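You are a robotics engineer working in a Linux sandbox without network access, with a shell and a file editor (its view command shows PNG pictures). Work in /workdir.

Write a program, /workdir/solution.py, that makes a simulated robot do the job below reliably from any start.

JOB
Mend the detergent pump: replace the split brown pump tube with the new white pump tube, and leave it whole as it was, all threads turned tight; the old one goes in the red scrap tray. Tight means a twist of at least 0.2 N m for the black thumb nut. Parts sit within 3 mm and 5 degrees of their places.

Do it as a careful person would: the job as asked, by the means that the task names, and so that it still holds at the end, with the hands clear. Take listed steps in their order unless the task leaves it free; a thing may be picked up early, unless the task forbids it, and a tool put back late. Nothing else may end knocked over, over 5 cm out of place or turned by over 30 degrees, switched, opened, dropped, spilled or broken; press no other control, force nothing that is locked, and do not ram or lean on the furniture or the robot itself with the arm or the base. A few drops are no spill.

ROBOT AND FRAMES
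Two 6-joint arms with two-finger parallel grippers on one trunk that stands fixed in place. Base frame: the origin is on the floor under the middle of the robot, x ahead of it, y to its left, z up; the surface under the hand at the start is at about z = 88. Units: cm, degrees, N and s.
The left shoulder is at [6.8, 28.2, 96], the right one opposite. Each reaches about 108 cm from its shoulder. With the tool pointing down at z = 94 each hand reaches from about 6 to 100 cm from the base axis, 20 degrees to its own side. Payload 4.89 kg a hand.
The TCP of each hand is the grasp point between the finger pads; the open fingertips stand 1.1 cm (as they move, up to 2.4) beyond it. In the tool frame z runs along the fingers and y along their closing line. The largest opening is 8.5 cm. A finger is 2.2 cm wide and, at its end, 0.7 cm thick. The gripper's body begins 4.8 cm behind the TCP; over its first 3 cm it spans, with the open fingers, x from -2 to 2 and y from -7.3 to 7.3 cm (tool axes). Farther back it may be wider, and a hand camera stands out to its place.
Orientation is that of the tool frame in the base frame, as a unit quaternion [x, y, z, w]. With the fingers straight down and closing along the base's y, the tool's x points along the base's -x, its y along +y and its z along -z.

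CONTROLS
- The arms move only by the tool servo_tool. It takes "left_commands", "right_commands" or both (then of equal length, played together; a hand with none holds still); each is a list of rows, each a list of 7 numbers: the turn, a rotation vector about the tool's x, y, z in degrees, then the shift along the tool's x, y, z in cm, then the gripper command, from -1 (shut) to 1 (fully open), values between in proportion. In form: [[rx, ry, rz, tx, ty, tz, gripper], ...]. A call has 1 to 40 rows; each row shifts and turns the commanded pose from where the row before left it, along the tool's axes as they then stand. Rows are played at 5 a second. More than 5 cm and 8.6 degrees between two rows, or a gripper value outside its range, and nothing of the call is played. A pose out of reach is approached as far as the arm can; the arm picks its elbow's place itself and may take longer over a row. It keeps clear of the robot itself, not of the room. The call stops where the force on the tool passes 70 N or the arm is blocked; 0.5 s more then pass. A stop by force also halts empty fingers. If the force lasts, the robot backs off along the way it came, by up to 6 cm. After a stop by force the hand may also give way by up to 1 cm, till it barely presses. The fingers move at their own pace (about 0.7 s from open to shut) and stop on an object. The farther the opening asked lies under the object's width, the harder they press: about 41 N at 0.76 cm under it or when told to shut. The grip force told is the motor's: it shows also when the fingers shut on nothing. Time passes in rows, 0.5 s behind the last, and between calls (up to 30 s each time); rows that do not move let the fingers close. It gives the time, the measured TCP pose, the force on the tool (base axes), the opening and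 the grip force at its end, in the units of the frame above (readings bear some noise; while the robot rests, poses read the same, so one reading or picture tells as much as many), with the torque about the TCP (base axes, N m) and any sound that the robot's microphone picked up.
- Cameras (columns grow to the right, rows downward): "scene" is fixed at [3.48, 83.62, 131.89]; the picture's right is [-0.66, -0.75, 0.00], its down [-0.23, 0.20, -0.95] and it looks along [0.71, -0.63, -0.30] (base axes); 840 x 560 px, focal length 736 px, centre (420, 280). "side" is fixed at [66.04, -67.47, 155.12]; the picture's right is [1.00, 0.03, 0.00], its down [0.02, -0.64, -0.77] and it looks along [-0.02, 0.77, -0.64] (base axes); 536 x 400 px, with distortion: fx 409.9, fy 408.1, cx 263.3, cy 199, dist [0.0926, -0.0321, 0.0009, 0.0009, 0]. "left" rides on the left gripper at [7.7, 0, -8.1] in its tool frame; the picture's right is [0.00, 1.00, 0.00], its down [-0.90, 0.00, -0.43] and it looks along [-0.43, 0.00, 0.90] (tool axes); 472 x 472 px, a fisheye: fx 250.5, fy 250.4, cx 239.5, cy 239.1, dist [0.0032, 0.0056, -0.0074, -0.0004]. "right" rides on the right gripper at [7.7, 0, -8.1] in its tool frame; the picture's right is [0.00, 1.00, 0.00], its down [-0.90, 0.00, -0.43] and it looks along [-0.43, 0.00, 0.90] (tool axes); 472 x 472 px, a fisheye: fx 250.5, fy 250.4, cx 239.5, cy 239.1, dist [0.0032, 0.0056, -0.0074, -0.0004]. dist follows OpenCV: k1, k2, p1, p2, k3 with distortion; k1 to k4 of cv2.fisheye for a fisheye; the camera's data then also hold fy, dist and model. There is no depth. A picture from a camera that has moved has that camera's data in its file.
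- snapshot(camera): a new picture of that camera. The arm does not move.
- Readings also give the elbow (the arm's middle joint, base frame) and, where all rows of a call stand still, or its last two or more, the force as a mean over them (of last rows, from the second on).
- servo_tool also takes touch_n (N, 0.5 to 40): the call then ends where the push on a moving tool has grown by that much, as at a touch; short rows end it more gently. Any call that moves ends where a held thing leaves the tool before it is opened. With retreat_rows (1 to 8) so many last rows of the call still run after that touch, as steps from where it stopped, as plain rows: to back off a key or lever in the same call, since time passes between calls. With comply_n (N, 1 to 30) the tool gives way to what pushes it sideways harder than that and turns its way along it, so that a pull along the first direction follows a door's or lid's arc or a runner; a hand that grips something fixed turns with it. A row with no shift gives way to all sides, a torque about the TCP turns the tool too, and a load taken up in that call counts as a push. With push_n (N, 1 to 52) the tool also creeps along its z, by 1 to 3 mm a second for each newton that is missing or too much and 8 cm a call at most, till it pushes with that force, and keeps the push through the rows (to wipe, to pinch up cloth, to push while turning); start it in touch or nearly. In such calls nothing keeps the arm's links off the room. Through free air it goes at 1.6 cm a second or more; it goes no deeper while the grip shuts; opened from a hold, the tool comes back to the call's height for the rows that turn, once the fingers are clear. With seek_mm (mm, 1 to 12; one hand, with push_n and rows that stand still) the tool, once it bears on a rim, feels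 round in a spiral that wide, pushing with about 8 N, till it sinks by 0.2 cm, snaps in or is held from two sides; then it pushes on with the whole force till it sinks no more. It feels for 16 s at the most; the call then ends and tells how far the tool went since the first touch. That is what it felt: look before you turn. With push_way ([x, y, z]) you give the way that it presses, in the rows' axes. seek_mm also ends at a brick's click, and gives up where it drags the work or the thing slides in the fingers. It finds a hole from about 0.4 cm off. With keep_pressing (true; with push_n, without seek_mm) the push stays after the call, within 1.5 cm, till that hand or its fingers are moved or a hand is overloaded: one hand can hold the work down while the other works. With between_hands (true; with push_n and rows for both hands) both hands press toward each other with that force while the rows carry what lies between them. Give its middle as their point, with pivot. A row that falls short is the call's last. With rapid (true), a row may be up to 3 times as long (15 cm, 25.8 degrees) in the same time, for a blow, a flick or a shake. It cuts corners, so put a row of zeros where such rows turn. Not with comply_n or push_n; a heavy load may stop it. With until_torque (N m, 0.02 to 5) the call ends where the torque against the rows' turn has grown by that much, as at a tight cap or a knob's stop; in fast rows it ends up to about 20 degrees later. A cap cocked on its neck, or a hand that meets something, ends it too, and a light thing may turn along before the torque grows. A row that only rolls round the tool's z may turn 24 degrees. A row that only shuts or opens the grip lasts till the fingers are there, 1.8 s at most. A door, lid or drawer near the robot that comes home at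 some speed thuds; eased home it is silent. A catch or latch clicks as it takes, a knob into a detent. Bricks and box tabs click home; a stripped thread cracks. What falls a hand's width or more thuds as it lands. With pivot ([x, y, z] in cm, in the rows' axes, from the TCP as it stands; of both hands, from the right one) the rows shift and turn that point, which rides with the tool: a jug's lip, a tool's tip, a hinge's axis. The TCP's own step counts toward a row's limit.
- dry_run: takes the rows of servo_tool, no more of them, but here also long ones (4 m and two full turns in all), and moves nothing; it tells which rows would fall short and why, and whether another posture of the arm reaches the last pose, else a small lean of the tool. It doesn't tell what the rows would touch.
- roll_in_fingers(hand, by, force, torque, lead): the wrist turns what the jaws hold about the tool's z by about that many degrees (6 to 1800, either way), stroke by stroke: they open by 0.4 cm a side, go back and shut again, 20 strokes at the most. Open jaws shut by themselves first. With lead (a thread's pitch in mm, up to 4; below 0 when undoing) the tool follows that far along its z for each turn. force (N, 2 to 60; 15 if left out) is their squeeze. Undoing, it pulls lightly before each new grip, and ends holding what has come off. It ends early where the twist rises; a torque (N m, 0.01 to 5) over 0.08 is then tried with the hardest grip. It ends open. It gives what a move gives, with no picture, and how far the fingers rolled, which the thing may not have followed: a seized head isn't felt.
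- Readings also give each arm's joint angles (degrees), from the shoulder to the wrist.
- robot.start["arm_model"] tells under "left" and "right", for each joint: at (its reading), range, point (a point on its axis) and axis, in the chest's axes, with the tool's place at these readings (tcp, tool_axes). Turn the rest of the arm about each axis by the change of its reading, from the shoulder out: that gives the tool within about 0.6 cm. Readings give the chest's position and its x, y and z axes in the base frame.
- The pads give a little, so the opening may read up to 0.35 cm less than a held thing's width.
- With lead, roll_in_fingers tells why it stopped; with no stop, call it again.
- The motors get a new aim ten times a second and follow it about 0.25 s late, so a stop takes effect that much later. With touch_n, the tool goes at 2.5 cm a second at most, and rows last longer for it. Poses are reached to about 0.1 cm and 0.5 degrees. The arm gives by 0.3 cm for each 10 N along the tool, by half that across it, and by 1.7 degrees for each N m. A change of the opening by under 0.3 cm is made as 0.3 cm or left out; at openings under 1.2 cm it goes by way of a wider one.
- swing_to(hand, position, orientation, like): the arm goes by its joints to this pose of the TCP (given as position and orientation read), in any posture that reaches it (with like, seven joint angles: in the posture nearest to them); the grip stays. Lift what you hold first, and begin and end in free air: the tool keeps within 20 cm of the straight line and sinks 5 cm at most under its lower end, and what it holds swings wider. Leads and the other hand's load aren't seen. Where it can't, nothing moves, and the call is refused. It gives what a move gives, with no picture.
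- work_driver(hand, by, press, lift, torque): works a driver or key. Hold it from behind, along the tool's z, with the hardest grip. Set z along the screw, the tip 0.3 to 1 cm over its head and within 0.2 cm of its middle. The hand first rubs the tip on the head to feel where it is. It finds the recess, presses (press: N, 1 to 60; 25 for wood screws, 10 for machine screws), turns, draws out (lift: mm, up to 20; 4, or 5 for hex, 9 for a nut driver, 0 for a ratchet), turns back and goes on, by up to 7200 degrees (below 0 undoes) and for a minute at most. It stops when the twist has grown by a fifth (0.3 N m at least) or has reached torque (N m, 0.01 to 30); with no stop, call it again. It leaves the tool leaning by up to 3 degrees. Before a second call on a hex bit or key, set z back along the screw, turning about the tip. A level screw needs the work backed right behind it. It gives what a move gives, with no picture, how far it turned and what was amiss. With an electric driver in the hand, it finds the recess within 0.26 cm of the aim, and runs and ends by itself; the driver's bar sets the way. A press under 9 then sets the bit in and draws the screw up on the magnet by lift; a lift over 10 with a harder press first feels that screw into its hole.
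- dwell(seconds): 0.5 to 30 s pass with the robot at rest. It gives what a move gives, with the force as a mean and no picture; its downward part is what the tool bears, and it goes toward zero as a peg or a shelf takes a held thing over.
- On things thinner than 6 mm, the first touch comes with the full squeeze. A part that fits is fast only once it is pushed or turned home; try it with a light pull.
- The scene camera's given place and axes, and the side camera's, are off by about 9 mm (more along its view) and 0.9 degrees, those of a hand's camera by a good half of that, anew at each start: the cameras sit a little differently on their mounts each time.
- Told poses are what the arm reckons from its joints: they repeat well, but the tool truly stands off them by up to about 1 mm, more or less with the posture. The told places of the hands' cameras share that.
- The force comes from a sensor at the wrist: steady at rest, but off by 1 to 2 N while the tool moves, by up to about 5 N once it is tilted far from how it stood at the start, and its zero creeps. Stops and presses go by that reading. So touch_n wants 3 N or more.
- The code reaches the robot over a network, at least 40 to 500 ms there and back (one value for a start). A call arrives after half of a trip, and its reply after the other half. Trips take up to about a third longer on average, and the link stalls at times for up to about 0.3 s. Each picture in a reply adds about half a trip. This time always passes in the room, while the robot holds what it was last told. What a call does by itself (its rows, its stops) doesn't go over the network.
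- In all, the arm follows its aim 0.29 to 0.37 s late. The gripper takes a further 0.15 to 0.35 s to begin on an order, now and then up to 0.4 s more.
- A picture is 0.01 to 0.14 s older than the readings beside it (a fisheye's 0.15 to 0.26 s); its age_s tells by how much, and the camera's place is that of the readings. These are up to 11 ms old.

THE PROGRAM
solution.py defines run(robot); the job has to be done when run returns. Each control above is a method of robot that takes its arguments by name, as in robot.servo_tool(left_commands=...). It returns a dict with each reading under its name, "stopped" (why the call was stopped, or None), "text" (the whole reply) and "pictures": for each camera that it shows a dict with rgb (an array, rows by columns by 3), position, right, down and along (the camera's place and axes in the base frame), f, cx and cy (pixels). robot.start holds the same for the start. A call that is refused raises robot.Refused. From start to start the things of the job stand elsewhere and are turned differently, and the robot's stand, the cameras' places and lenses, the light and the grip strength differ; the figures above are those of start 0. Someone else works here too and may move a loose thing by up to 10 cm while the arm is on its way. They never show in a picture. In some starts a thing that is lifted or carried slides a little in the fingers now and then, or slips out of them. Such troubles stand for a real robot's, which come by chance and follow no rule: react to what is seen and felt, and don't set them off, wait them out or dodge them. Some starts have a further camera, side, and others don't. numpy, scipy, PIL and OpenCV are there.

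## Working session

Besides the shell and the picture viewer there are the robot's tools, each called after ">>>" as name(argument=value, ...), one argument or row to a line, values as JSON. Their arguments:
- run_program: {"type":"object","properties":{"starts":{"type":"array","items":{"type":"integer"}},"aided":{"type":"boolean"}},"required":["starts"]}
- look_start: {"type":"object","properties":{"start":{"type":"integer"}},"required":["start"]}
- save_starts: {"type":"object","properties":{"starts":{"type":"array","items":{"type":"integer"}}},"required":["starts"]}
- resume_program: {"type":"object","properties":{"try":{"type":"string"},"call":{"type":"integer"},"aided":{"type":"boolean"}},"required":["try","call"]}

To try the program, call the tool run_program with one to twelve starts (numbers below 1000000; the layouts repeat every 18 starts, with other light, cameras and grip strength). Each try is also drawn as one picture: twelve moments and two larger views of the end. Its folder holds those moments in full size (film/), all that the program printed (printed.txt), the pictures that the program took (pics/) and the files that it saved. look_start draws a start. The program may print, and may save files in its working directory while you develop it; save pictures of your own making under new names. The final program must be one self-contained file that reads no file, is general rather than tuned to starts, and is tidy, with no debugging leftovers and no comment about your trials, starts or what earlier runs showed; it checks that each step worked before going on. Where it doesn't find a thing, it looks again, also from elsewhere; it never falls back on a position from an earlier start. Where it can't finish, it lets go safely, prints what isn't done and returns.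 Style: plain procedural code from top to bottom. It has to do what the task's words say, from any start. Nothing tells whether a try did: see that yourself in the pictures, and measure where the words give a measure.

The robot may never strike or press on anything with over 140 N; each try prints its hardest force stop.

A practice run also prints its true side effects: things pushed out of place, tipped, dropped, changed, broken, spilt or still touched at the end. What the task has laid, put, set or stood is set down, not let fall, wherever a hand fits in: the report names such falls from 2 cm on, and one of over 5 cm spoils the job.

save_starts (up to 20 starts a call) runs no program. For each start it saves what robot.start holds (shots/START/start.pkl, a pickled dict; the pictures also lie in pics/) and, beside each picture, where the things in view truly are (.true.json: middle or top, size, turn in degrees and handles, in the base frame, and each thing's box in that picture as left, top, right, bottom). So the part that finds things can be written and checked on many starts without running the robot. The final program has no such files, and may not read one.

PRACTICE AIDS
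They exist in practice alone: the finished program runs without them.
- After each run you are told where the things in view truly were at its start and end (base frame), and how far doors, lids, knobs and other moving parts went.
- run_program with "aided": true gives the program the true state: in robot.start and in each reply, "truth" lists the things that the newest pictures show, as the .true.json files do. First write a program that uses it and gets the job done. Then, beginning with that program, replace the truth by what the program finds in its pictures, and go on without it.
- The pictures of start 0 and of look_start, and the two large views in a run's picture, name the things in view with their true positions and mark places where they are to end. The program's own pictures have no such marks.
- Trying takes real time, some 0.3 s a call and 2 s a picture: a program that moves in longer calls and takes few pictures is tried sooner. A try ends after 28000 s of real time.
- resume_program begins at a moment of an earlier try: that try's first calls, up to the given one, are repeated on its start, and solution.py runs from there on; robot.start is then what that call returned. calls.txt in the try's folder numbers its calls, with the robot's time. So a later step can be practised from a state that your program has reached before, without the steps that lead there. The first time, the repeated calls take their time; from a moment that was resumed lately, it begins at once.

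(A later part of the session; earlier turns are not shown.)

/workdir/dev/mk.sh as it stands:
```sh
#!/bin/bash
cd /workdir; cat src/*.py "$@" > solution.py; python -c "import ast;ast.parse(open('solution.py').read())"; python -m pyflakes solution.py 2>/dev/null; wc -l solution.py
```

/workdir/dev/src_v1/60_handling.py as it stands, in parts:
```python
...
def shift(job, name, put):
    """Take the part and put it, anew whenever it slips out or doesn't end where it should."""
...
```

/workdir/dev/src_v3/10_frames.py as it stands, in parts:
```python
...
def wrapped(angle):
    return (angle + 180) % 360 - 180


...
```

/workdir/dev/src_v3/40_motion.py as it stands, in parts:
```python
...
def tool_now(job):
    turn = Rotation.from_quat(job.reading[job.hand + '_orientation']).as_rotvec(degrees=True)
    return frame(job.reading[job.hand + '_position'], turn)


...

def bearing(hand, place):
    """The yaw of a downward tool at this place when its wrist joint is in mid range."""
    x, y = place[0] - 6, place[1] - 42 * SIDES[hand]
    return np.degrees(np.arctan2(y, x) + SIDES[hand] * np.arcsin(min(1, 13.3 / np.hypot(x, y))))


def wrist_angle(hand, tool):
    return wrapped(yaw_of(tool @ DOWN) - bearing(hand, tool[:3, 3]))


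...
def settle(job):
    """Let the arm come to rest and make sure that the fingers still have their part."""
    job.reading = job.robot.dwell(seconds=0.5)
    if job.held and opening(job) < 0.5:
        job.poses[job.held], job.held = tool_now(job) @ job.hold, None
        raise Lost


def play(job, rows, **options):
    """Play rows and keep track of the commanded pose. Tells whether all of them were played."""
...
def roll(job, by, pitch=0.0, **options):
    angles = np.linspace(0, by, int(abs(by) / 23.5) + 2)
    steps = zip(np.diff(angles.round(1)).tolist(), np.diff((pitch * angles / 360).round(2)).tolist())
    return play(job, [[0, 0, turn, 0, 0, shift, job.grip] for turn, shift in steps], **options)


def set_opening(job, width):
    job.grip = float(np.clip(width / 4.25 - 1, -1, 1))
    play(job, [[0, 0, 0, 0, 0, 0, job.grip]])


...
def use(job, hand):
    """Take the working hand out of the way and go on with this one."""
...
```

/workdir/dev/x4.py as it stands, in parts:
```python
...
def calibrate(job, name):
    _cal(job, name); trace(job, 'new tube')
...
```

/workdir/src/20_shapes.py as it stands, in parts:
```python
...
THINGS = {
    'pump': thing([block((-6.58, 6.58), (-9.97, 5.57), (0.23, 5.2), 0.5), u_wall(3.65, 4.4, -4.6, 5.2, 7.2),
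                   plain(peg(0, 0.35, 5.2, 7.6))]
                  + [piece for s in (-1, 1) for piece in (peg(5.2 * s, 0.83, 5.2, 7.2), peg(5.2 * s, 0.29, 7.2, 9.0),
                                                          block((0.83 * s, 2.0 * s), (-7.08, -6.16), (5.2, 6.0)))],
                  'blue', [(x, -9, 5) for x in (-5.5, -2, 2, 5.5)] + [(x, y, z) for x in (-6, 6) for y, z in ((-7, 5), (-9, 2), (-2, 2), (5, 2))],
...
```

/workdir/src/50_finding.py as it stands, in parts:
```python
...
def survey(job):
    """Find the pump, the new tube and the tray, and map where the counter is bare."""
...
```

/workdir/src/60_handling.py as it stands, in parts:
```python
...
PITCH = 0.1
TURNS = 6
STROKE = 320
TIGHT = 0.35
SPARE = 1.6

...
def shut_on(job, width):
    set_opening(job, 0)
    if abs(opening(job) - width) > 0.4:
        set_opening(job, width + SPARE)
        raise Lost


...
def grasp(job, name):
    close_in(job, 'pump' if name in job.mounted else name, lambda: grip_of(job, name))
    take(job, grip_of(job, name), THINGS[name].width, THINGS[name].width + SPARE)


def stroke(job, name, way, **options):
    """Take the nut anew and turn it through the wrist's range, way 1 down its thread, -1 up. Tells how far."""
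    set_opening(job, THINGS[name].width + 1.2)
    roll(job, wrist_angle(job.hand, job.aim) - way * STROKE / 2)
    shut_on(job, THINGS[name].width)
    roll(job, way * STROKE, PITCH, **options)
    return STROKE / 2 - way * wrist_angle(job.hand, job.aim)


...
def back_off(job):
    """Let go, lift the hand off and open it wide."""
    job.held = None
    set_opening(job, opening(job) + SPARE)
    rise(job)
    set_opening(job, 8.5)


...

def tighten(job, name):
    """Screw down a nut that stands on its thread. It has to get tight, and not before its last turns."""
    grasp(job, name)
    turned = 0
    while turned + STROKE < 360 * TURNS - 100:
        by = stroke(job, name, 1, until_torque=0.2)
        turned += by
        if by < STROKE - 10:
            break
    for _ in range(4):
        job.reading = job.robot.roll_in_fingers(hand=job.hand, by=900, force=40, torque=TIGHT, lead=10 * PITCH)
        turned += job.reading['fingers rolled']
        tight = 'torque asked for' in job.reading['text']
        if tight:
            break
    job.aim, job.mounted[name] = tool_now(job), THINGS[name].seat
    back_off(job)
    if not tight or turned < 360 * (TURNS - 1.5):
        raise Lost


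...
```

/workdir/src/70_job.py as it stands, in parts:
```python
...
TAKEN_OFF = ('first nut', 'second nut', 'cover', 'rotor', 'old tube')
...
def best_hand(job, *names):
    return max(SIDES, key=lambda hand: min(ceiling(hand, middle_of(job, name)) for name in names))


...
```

>>> run_program(
  starts=[97,105],
  aided=true,
)

```text
start 97: the program ran to its end; ended at 217 s after 144 calls; force stops 0; side effects: none; picture: runs/032_start97/film.png
truly, at the start (base frame, cm): detergent pump middle [63.0, 25.4, 92.5], turned -33.0 degrees; new white pump tube middle [67.5, 43.0, 90.2], turned 96.0 degrees; pump rotor middle [64.2, 27.2, 94.8], turned -33.0 degrees; clear pump cover middle [64.2, 27.2, 96.3], turned -33.0 degrees; black thumb nut middle [59.9, 30.1, 96.3], turned -33.0 degrees; black thumb nut middle [68.6, 24.4, 96.3], turned -33.0 degrees; split brown pump tube middle [63.5, 26.1, 94.9], turned -33.0 degrees; red scrap tray top [64.5, -19.5, 88.4], turned -118.0 degrees; spares board middle [72.5, 50.8, 88.4], turned -84.0 degrees; detergent pump leaflet middle [95.0, 52.0, 101.3], turned -96.0 degrees; fork drawer middle [49.6, 49.3, 73.7], slid to 0.0 (shut 0.0, open 36.8)
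truly, at the end (base frame, cm): detergent pump middle [63.0, 25.4, 92.5], turned -33.0 degrees; new white pump tube middle [67.5, 43.0, 90.2], turned 96.0 degrees; pump rotor middle [64.2, 27.3, 94.8], turned -33.0 degrees; clear pump cover middle [64.2, 27.3, 96.3], turned -33.0 degrees; black thumb nut middle [59.9, 30.1, 96.3], turned -49.0 degrees; black thumb nut middle [68.6, 24.4, 96.3], turned -54.0 degrees; split brown pump tube middle [63.5, 26.2, 94.9], turned -33.0 degrees; red scrap tray top [64.5, -19.5, 88.4], turned -118.0 degrees; spares board middle [72.5, 50.8, 88.4], turned -84.0 degrees; hardness meter middle [64.7, -42.3, 88.9], turned -93.0 degrees; hardness meter power button middle [64.3, -50.4, 90.2], slid to -0.0 (shut 0.0, open 0.4); fork drawer middle [49.6, 49.3, 73.7], slid to 0.0 (shut 0.0, open 36.8); coffee cup middle [91.8, 20.3, 91.3], turned -148.0 degrees; test kit drawer middle [49.5, -49.2, 73.8], slid to 0.0 (shut 0.0, open 36.8); red scrap tray middle [64.5, -19.5, 89.4], turned -118.0 degrees; detergent pump leaflet middle [95.0, 52.0, 101.3], turned -96.0 degrees
truly, parts that move: fork drawer slides from 0 (shut) to 368 (open) mm: 0 at the start, 0 to 0 on the way, 0 at the end; hardness meter power button slides from 0 (shut) to 4 (open) mm: -0 at the start, -0 to -0 on the way, -0 at the end; test kit drawer slides from 0 (shut) to 368 (open) mm: 0 at the start, 0 to 0 on the way, 0 at the end; probe thermometer power button slides from 0 (shut) to 4 (open) mm: -0 at the start, -0 to -0 on the way, -0 at the end; spoon drawer slides from 0 (shut) to 368 (open) mm: 0 at the start, 0 to 0 on the way, 0 at the end
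PROBE nut 0 pump -33.0 8:-0.08 17:-0.08 25:-0.06 33:-0.04 41:-0.05 49:-0.04 52:-0.03 42:-0.00 33:-0.02 24:0.02 15:0.02 6:0.06 -3:0.12 -12:0.17 -20:0.29
PROBE nut 1 pump -33.0 2:-0.04 11:-0.04 20:-0.02 29:-0.03 38:-0.02 46:-0.03 55:-0.03 46:0.02 38:0.01 28:0.03 19:0.04 11:0.06 2:0.11 -7:0.17 -16:0.23

start 105: the program ran to its end; ended at 211 s after 144 calls; force stops 0; side effects: none; picture: runs/032_start105/film.png
truly, at the start (base frame, cm): detergent pump middle [69.5, 15.0, 92.5], turned -69.0 degrees; new white pump tube middle [72.2, 49.8, 90.3], turned 123.0 degrees; pump rotor middle [71.6, 15.8, 94.8], turned -69.0 degrees; clear pump cover middle [71.6, 15.8, 96.3], turned -69.0 degrees; black thumb nut middle [69.7, 20.6, 96.3], turned -69.0 degrees; black thumb nut middle [73.4, 10.9, 96.3], turned -69.0 degrees; split brown pump tube middle [70.3, 15.3, 94.9], turned -69.0 degrees; red scrap tray top [78.4, -18.9, 88.4], turned -67.0 degrees; spares board middle [77.2, 43.3, 88.4], turned -80.0 degrees; red scrap tray middle [78.4, -18.9, 89.4], turned -67.0 degrees
truly, at the end (base frame, cm): detergent pump middle [69.5, 15.0, 92.5], turned -69.0 degrees; new white pump tube middle [72.2, 49.8, 90.3], turned 123.0 degrees; pump rotor middle [71.6, 15.8, 94.8], turned -69.0 degrees; clear pump cover middle [71.6, 15.8, 96.3], turned -69.0 degrees; black thumb nut middle [69.7, 20.6, 96.3], turned -77.0 degrees; black thumb nut middle [73.4, 10.9, 96.3], turned -67.0 degrees; split brown pump tube middle [70.4, 15.3, 94.9], turned -69.0 degrees; red scrap tray top [78.4, -18.9, 88.4], turned -67.0 degrees; spares board middle [77.2, 43.3, 88.4], turned -80.0 degrees; coffee cup middle [101.8, 15.2, 91.3], turned -148.0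 degrees; fork drawer middle [59.6, 44.3, 73.7], slid to 0.0 (shut 0.0, open 36.8); spoon drawer middle [59.6, -5.0, 73.7], slid to 0.0 (shut 0.0, open 36.8); red scrap tray middle [78.4, -18.9, 89.4], turned -67.0 degrees; test kit drawer middle [59.5, -54.2, 73.8], slid to 0.0 (shut 0.0, open 36.8); cutlery pot middle [112.5, 16.0, 94.5], turned -90.0 degrees; detergent pump leaflet middle [103.5, 49.3, 101.3], turned -98.0 degrees
truly, parts that move: fork drawer slides from 0 (shut) to 368 (open) mm: 0 at the start, 0 to 0 on the way, 0 at the end; test kit drawer slides from 0 (shut) to 368 (open) mm: 0 at the start, 0 to 0 on the way, 0 at the end; hardness meter power button slides from 0 (shut) to 4 (open) mm: -0 at the start, -0 to -0 on the way, -0 at the end; spoon drawer slides from 0 (shut) to 368 (open) mm: 0 at the start, 0 to 0 on the way, 0 at the end
PROBE nut 0 pump -69.0 9:-0.05 18:-0.04 28:-0.03 37:-0.02 46:-0.03 55:-0.03 64:-0.03 56:0.02 47:0.01 38:0.02 30:0.01 22:0.02 17:0.01 10:0.05 2:0.08
PROBE nut 1 pump -69.0 9:-0.06 18:-0.05 27:-0.03 36:-0.03 45:-0.02 54:-0.03 63:-0.02 54:0.02 45:0.03 36:0.02 27:0.02 18:0.05 9:0.06 0:0.10 -8:0.13
```

```bash
cd /workdir; rm -rf dev/src_v4; cp -r src dev/src_v4; python - <<'EOF'
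import re
p='src/60_handling.py'; s=open(p).read()
s=s.replace("TIGHT = 0.35\n","TIGHT = 0.32\n")
s=s.replace('''def stroke(job, name, way, **options):
    """Take the nut anew and turn it through the wrist's range, way 1 down its thread, -1 up. Tells how far."""
    set_opening(job, THINGS[name].width + 1.2)
    roll(job, wrist_angle(job.hand, job.aim) - way * STROKE / 2)
    shut_on(job, THINGS[name].width)
    roll(job, way * STROKE, PITCH, **options)
''','''def regrip(job, name, wrist):
    """Take the nut anew, with the wrist joint at this angle."""
    set_opening(job, THINGS[name].width + 1.2)
    roll(job, wrist_angle(job.hand, job.aim) - wrist)
    shut_on(job, THINGS[name].width)


def stroke(job, name, way, **options):
    """Turn the nut through the wrist's range, way 1 down its thread, -1 up. Tells how far."""
    regrip(job, name, way * STROKE / 2)
    roll(job, way * STROKE, PITCH, **options)
''')
s=s.replace('''def tighten(job, name):''','''def snug(job, name):
    """Turn the seated nut on in small steps till it bears a lasting twist. Tells whether it does."""
    free, twists = twist(job), []
    regrip(job, name, 40)
    for _ in range(24):
        roll(job, 3)
        twists.append(twist(job) - free)
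        if sum(twists[-4:]) > 4 * TIGHT:
            return True
    return False


def tighten(job, name):''')
s=s.replace('''torque=TIGHT, lead=10 * PITCH)
        turned += job.reading['fingers rolled']
        tight = 'torque asked for' in job.reading['text']
        if tight:
            break
    job.aim, job.mounted[name] = tool_now(job), THINGS[name].seat
    back_off(job)
    if not tight or turned < 360 * (TURNS - 1.5):
        raise Lost
''','''torque=0.25, lead=10 * PITCH)
        turned += job.reading['fingers rolled']
        if 'torque asked for' in job.reading['text']:
            break
    job.aim, job.mounted[name] = tool_now(job), THINGS[name].seat
    tight = turned > 360 * (TURNS - 1.5) and snug(job, name)
    back_off(job)
    if not tight:
        raise Lost
''')
open(p,'w').write(s)
p='src/40_motion.py'; s=open(p).read()
s=s.replace('''def bearing(hand, place):''','''def twist(job):
    return job.reading[job.hand + '_wrist_torque'][2]


def bearing(hand, place):''')
open(p,'w').write(s)
EOF
cat dev/x4.py | head -40
cat > dev/x5.py <<'EOF'


_snug = snug
def snug(job, name):
    global twist
    seen, _twist = [], twist
    def twist(job):
        seen.append(_twist(job)); return seen[-1]
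    def yaws():
        tr = job.robot.snapshot(camera=job.hand)['truth']; c = tool_now(job)[:3, 3]
        t = min([t for t in tr if t['name'] == 'black thumb nut'], key=lambda t: norm(c - t['centre']))
        p = [t for t in tr if t['name'] == 'detergent pump'][0]
        return float(wrapped(t['yaw'] - p['yaw'])), p['yaw']
    a = yaws(); out = _snug(job, name); twist = _twist
    print('SNUG', out, a, yaws(), np.array(seen))
    return out


def probe(job, steps):
    robot, h = job.robot, job.hand
    for name in TAKEN_OFF[:2]:
        grasp(job, name); c = tool_now(job)[:3, 3]
        set_opening(job, 4); settle(job); zero = twist(job); shut_on(job, 2.6)
        out = []
        for by in steps:
            ts = []
            for _ in range(3):
                play(job, [[0, 0, by / 9, 0, 0, 0, -1]] * 3); ts.append(twist(job) - zero)
            tr = robot.snapshot(camera=h)['truth']
            t = min([t for t in tr if t['name'] == 'black thumb nut'], key=lambda t: norm(c - t['centre']))
            p = [t for t in tr if t['name'] == 'detergent pump'][0]
            out.append('%.0f:%.2f' % (wrapped(t['yaw'] - p['yaw']), np.mean(ts)))
        print('PROBE', name, ' '.join(out))
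        back_off(job)


def mend(job):
    survey(job)
    use(job, best_hand(job, 'pump', 'new tube'))
    calibrate(job, 'pump')
    for name in TAKEN_OFF[:2]:
        shift(job, name, park)
    for name in TAKEN_OFF[:2]:
        shift(job, name, mount)
    probe(job, [-9] * 8)
EOF
dev/mk.sh dev/wrap.py dev/x5.py
```

```text
# ======== experiment: nut drops only
def mend(job):
    survey(job)
    use(job, best_hand(job, 'pump', 'new tube'))
    calibrate(job, 'pump')
    job.to_do = ['x'] * 50
    global P_UP, P_FLAT
    for n, name in enumerate(('first nut', 'second nut')):
        _X['n'] = 0
        P_UP = 1.0 if n == 0 else 0.15
        shift(job, name, park)
        _X['n'] = 0
        shift(job, name, mount)
_lay = lay_aside
def lay_aside(job):
    n = _X['n']; _X['n'] = 99
    try: _lay(job)
    finally: _X['n'] = n
_unscrew = unscrew
def unscrew(job, name):
    global P_UP
    if _X['n']: P_UP = 0.15
    _unscrew(job, name)
MAXN = 2; P_FLAT = 0.9; WEIGHT = {}; LIMIT = 3000
SEED = 1
_cal = calibrate
def calibrate(job, name):
    _cal(job, name); trace(job, 'new tube')
_letgo = let_go
def let_go(job):
    job.to_do = job.to_do[:1]; _letgo(job)
1430 solution.py
```

>>> run_program(
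  starts=[97,105,106,96],
  aided=true,
)

```text
start 97: the program ran to its end; ended at 893 s after 371 calls; force stops 0; side effects: none; picture: runs/033_start97/film.png
truly, at the start (base frame, cm): detergent pump middle [63.0, 25.4, 92.5], turned -33.0 degrees; new white pump tube middle [67.5, 43.0, 90.2], turned 96.0 degrees; pump rotor middle [64.2, 27.2, 94.8], turned -33.0 degrees; clear pump cover middle [64.2, 27.2, 96.3], turned -33.0 degrees; black thumb nut middle [59.9, 30.1, 96.3], turned -33.0 degrees; black thumb nut middle [68.6, 24.4, 96.3], turned -33.0 degrees; split brown pump tube middle [63.5, 26.1, 94.9], turned -33.0 degrees; red scrap tray top [64.5, -19.5, 88.4], turned -118.0 degrees; spares board middle [72.5, 50.8, 88.4], turned -84.0 degrees; detergent pump leaflet middle [95.0, 52.0, 101.3], turned -96.0 degrees; fork drawer middle [49.6, 49.3, 73.7], slid to 0.0 (shut 0.0, open 36.8)
truly, at the end (base frame, cm): detergent pump middle [63.0, 25.4, 92.5], turned -33.0 degrees; new white pump tube middle [67.5, 43.0, 90.2], turned 96.0 degrees; pump rotor middle [64.2, 27.2, 94.8], turned -33.0 degrees; clear pump cover middle [64.2, 27.2, 96.3], turned -33.0 degrees; black thumb nut middle [59.8, 30.0, 96.4], turned -85.0 degrees; black thumb nut middle [68.6, 24.4, 96.4], turned -90.0 degrees; split brown pump tube middle [63.5, 26.1, 94.9], turned -33.0 degrees; red scrap tray top [64.5, -19.5, 88.4], turned -118.0 degrees; hardness meter middle [64.7, -42.3, 88.9], turned -93.0 degrees; hardness meter power button middle [64.3, -50.4, 90.2], slid to -0.0 (shut 0.0, open 0.4); test kit drawer middle [49.5, -49.2, 73.8], slid to 0.0 (shut 0.0, open 36.8); fork drawer middle [49.6, 49.3, 73.7], slid to 0.0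 (shut 0.0, open 36.8); red scrap tray middle [64.5, -19.5, 89.4], turned -118.0 degrees; probe thermometer middle [72.7, -42.3, 88.9], turned -86.0 degrees; probe thermometer power button middle [73.2, -50.4, 90.2], slid to -0.0 (shut 0.0, open 0.4); spares board middle [72.5, 50.8, 88.4], turned -84.0 degrees
truly, parts that move: fork drawer slides from 0 (shut) to 368 (open) mm: 0 at the start, 0 to 0 on the way, 0 at the end; hardness meter power button slides from 0 (shut) to 4 (open) mm: -0 at the start, -0 to -0 on the way, -0 at the end; probe thermometer power button slides from 0 (shut) to 4 (open) mm: -0 at the start, -0 to -0 on the way, -0 at the end; spoon drawer slides from 0 (shut) to 368 (open) mm: 0 at the start, 0 to 0 on the way, 0 at the end; test kit drawer slides from 0 (shut) to 368 (open) mm: 0 at the start, 0 to 0 on the way, 0 at the end
SNUG True (-104.0, -33.0) (-114.0, -33.0) [-0.02  0.18  0.12  0.03 -0.07  0.1   0.35  0.33  0.34  0.36]
SNUG True (-97.0, -33.0) (-105.0, -33.0) [-0.02  0.15  0.04 -0.05  0.04  0.28  0.36  0.4   0.33]
PROBE first nut -114:-0.05 -111:-0.17 -103:-0.22 -94:-0.16 -85:-0.15 -76:-0.07 -67:-0.03 -57:-0.03
PROBE second nut -105:-0.06 -105:-0.02 -97:-0.20 -88:-0.10 -79:-0.08 -70:-0.08 -61:-0.05 -52:-0.03
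Not done: take off the old tube, put the old tube in the tray, put on the new tube, put on the rotor, put on the cover, put on the first nut, put on the second nut.

start 105: the program ran to its end; ended at 869 s after 372 calls; force stops 0; side effects: none; picture: runs/033_start105/film.png
truly, at the start (base frame, cm): detergent pump middle [69.5, 15.0, 92.5], turned -69.0 degrees; new white pump tube middle [72.2, 49.8, 90.3], turned 123.0 degrees; pump rotor middle [71.6, 15.8, 94.8], turned -69.0 degrees; clear pump cover middle [71.6, 15.8, 96.3], turned -69.0 degrees; black thumb nut middle [69.7, 20.6, 96.3], turned -69.0 degrees; black thumb nut middle [73.4, 10.9, 96.3], turned -69.0 degrees; split brown pump tube middle [70.3, 15.3, 94.9], turned -69.0 degrees; red scrap tray top [78.4, -18.9, 88.4], turned -67.0 degrees; spares board middle [77.2, 43.3, 88.4], turned -80.0 degrees; red scrap tray middle [78.4, -18.9, 89.4], turned -67.0 degrees
truly, at the end (base frame, cm): detergent pump middle [69.5, 15.0, 92.5], turned -69.0 degrees; new white pump tube middle [72.2, 49.8, 90.3], turned 123.0 degrees; pump rotor middle [71.5, 15.8, 94.8], turned -69.0 degrees; clear pump cover middle [71.5, 15.8, 96.3], turned -69.0 degrees; black thumb nut middle [69.6, 20.6, 96.4], turned -139.0 degrees; black thumb nut middle [73.4, 11.0, 96.4], turned -146.0 degrees; split brown pump tube middle [70.3, 15.3, 94.9], turned -69.0 degrees; red scrap tray top [78.4, -18.9, 88.4], turned -67.0 degrees; fork drawer middle [59.6, 44.3, 73.7], slid to 0.0 (shut 0.0, open 36.8); test kit drawer middle [59.5, -54.2, 73.8], slid to 0.0 (shut 0.0, open 36.8); hardness meter middle [74.7, -47.3, 88.9], turned -93.0 degrees; hardness meter power button middle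 [74.3, -55.4, 90.2], slid to -0.0 (shut 0.0, open 0.4)
truly, parts that move: fork drawer slides from 0 (shut) to 368 (open) mm: 0 at the start, 0 to 0 on the way, 0 at the end; hardness meter power button slides from 0 (shut) to 4 (open) mm: -0 at the start, -0 to -0 on the way, -0 at the end; probe thermometer power button slides from 0 (shut) to 4 (open) mm: -0 at the start, -0 to -0 on the way, -0 at the end; test kit drawer slides from 0 (shut) to 368 (open) mm: 0 at the start, 0 to 0 on the way, 0 at the end; spoon drawer slides from 0 (shut) to 368 (open) mm: 0 at the start, 0 to 0 on the way, 0 at the end
SNUG True (-119.0, -69.0) (-133.0, -69.0) [-0.01  0.05  0.    0.    0.2   0.23  0.27  0.32  0.39  0.38]
SNUG True (-117.0, -69.0) (-126.0, -69.0) [-0.02  0.15  0.09  0.02 -0.11  0.09  0.26  0.41  0.38  0.48]
PROBE first nut -133:-0.05 -131:-0.16 -122:-0.31 -113:-0.16 -104:-0.14 -95:-0.09 -86:-0.05 -77:-0.04
PROBE second nut -126:-0.03 -123:-0.15 -115:-0.27 -106:-0.15 -97:-0.09 -88:-0.05 -79:-0.04 -70:-0.03
Not done: take off the old tube, put the old tube in the tray, put on the new tube, put on the rotor, put on the cover, put on the first nut, put on the second nut.

start 106: the program ran to its end; ended at 808 s after 372 calls; force stops 0; side effects: none; picture: runs/033_start106/film.png
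truly, at the start (base frame, cm): detergent pump middle [77.1, 12.6, 92.5], turned -122.0 degrees; new white pump tube middle [70.5, 30.2, 90.5], turned -176.0 degrees; pump rotor middle [79.0, 11.4, 94.8], turned -122.0 degrees; clear pump cover middle [79.0, 11.4, 96.3], turned -122.0 degrees; black thumb nut middle [81.7, 15.8, 96.3], turned -122.0 degrees; black thumb nut middle [76.2, 7.0, 96.3], turned -122.0 degrees; split brown pump tube middle [77.8, 12.1, 94.9], turned -122.0 degrees; red scrap tray top [68.0, -32.3, 88.4], turned -100.0 degrees; red scrap tray middle [68.0, -32.3, 89.4], turned -100.0 degrees; spoon drawer middle [54.6, -15.0, 73.7], slid to 0.0 (shut 0.0, open 36.8)
truly, at the end (base frame, cm): detergent pump middle [77.1, 12.6, 92.5], turned -122.0 degrees; new white pump tube middle [70.5, 30.2, 90.5], turned -176.0 degrees; pump rotor middle [79.0, 11.5, 94.8], turned -122.0 degrees; clear pump cover middle [79.0, 11.5, 96.3], turned -122.0 degrees; black thumb nut middle [81.7, 15.9, 96.4], turned 174.0 degrees; black thumb nut middle [76.2, 7.0, 96.4], turned 167.0 degrees; split brown pump tube middle [77.9, 12.2, 94.9], turned -122.0 degrees; red scrap tray top [68.0, -32.3, 88.4], turned -100.0 degrees; red scrap tray middle [68.0, -32.3, 89.4], turned -100.0 degrees; fork drawer middle [54.6, 34.3, 73.7], slid to 0.0 (shut 0.0, open 36.8); spares board middle [71.9, 35.6, 88.4], turned -86.0 degrees; hardness meter middle [69.7, -57.3, 88.9], turned -93.0 degrees; hardness meter power button middle [69.3, -65.4, 90.2], slid to -0.0 (shut 0.0, open 0.4)
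truly, parts that move: spoon drawer slides from 0 (shut) to 368 (open) mm: 0 at the start, 0 to 0 on the way, 0 at the end; fork drawer slides from 0 (shut) to 368 (open) mm: 0 at the start, 0 to 0 on the way, 0 at the end; hardness meter power button slides from 0 (shut) to 4 (open) mm: -0 at the start, -0 to -0 on the way, -0 at the end; probe thermometer power button slides from 0 (shut) to 4 (open) mm: -0 at the start, -0 to -0 on the way, -0 at the end
SNUG True (-121.0, -122.0) (-131.0, -122.0) [ 0.    0.21  0.18  0.08  0.02 -0.11  0.09  0.31  0.39  0.45  0.33]
SNUG True (-105.0, -122.0) (-118.0, -122.0) [-0.02  0.   -0.11  0.18  0.26  0.22  0.32  0.39  0.37]
PROBE first nut -130:0.02 -126:-0.30 -117:-0.28 -108:-0.18 -98:-0.09 -89:-0.09 -80:-0.04 -71:-0.03
PROBE second nut -117:-0.12 -117:-0.08 -109:-0.15 -100:-0.15 -91:-0.09 -82:-0.04 -73:-0.03 -64:-0.02
Not done: take off the old tube, put the old tube in the tray, put on the new tube, put on the rotor, put on the cover, put on the first nut, put on the second nut.

start 96: the program ran to its end; ended at 789 s after 368 calls; force stops 0; side effects: none; picture: runs/033_start96/film.png
truly, at the start (base frame, cm): detergent pump middle [77.5, 1.3, 92.5], turned -118.0 degrees; new white pump tube middle [74.7, 26.6, 90.5], turned 56.0 degrees; pump rotor middle [79.5, 0.3, 94.8], turned -118.0 degrees; clear pump cover middle [79.5, 0.3, 96.3], turned -118.0 degrees; black thumb nut middle [81.9, 4.8, 96.3], turned -118.0 degrees; black thumb nut middle [77.0, -4.3, 96.3], turned -118.0 degrees; split brown pump tube middle [78.3, 0.9, 94.9], turned -118.0 degrees; red scrap tray top [69.1, -38.3, 88.4], turned -58.0 degrees; spares board middle [68.2, 29.8, 88.4], turned -84.0 degrees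; red scrap tray middle [69.1, -38.3, 89.4], turned -58.0 degrees; fork drawer middle [54.6, 29.3, 73.7], slid to 0.0 (shut 0.0, open 36.8)
truly, at the end (base frame, cm): detergent pump middle [77.5, 1.3, 92.5], turned -119.0 degrees; new white pump tube middle [74.7, 26.6, 90.5], turned 56.0 degrees; pump rotor middle [79.4, 0.3, 94.8], turned -119.0 degrees; clear pump cover middle [79.4, 0.3, 96.3], turned -119.0 degrees; black thumb nut middle [81.9, 4.8, 96.4], turned 167.0 degrees; black thumb nut middle [76.9, -4.3, 96.4], turned -157.0 degrees; split brown pump tube middle [78.2, 0.9, 94.9], turned -119.0 degrees; red scrap tray top [69.1, -38.3, 88.4], turned -58.0 degrees; red scrap tray middle [69.1, -38.3, 89.4], turned -58.0 degrees; spares board middle [68.2, 29.8, 88.4], turned -84.0 degrees; fork drawer middle [54.6, 29.3, 73.7], slid to 0.0 (shut 0.0, open 36.8); spoon drawer middle [54.6, -20.0, 73.7], slid to 0.0 (shut 0.0, open 36.8)
truly, parts that move: fork drawer slides from 0 (shut) to 368 (open) mm: 0 at the start, 0 to 0 on the way, 0 at the end; hardness meter power button slides from 0 (shut) to 4 (open) mm: -0 at the start, -0 to -0 on the way, -0 at the end; spoon drawer slides from 0 (shut) to 368 (open) mm: 0 at the start, 0 to 0 on the way, 0 at the end; probe thermometer power button slides from 0 (shut) to 4 (open) mm: -0 at the start, -0 to -0 on the way, -0 at the end
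SNUG True (-100.0, -119.0) (-114.0, -119.0) [0.   0.27 0.36 0.25 0.38 0.39]
SNUG True (-121.0, -119.0) (-132.0, -119.0) [-0.02  0.18  0.14  0.1   0.    0.11  0.27  0.21  0.39  0.38]
PROBE first nut -105:-0.31 -95:-0.19 -86:-0.14 -76:-0.09 -66:-0.05 -57:-0.04 -47:-0.03 -38:-0.03
PROBE second nut -131:-0.09 -128:-0.22 -119:-0.21 -110:-0.12 -101:-0.06 -92:-0.03 -83:-0.03 -74:-0.03
Not done: take off the old tube, put the old tube in the tray, put on the new tube, put on the rotor, put on the cover, put on the first nut, put on the second nut.
```

```bash
cd /workdir; sed -i 's/^TIGHT = 0.32/TIGHT = 0.35/' src/60_handling.py; dev/mk.sh; cp solution.py dev/final_v2.py; sed -n '/^def regrip/,/^def unscrew/p;/^def snug/,/^def mount/p' solution.py
```

```text
1289 solution.py
def regrip(job, name, wrist):
    """Take the nut anew, with the wrist joint at this angle."""
    set_opening(job, THINGS[name].width + 1.2)
    roll(job, wrist_angle(job.hand, job.aim) - wrist)
    shut_on(job, THINGS[name].width)


def stroke(job, name, way, **options):
    """Turn the nut through the wrist's range, way 1 down its thread, -1 up. Tells how far."""
    regrip(job, name, way * STROKE / 2)
    roll(job, way * STROKE, PITCH, **options)
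    return STROKE / 2 - way * wrist_angle(job.hand, job.aim)


def unscrew(job, name):
def snug(job, name):
    """Turn the seated nut on in small steps till it bears a lasting twist. Tells whether it does."""
    free, twists = twist(job), []
    regrip(job, name, 40)
    for _ in range(24):
        roll(job, 3)
        twists.append(twist(job) - free)
        if sum(twists[-4:]) > 4 * TIGHT:
            return True
    return False


def tighten(job, name):
    """Screw down a nut that stands on its thread. It has to get tight, and not before its last turns."""
    grasp(job, name)
    turned = 0
    while turned + STROKE < 360 * TURNS - 100:
        by = stroke(job, name, 1, until_torque=0.2)
        turned += by
        if by < STROKE - 10:
            break
    for _ in range(4):
        job.reading = job.robot.roll_in_fingers(hand=job.hand, by=900, force=40, torque=0.25, lead=10 * PITCH)
        turned += job.reading['fingers rolled']
        if 'torque asked for' in job.reading['text']:
            break
    job.aim, job.mounted[name] = tool_now(job), THINGS[name].seat
    tight = turned > 360 * (TURNS - 1.5) and snug(job, name)
    back_off(job)
    if not tight:
        raise Lost


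def mount(job, name):
```

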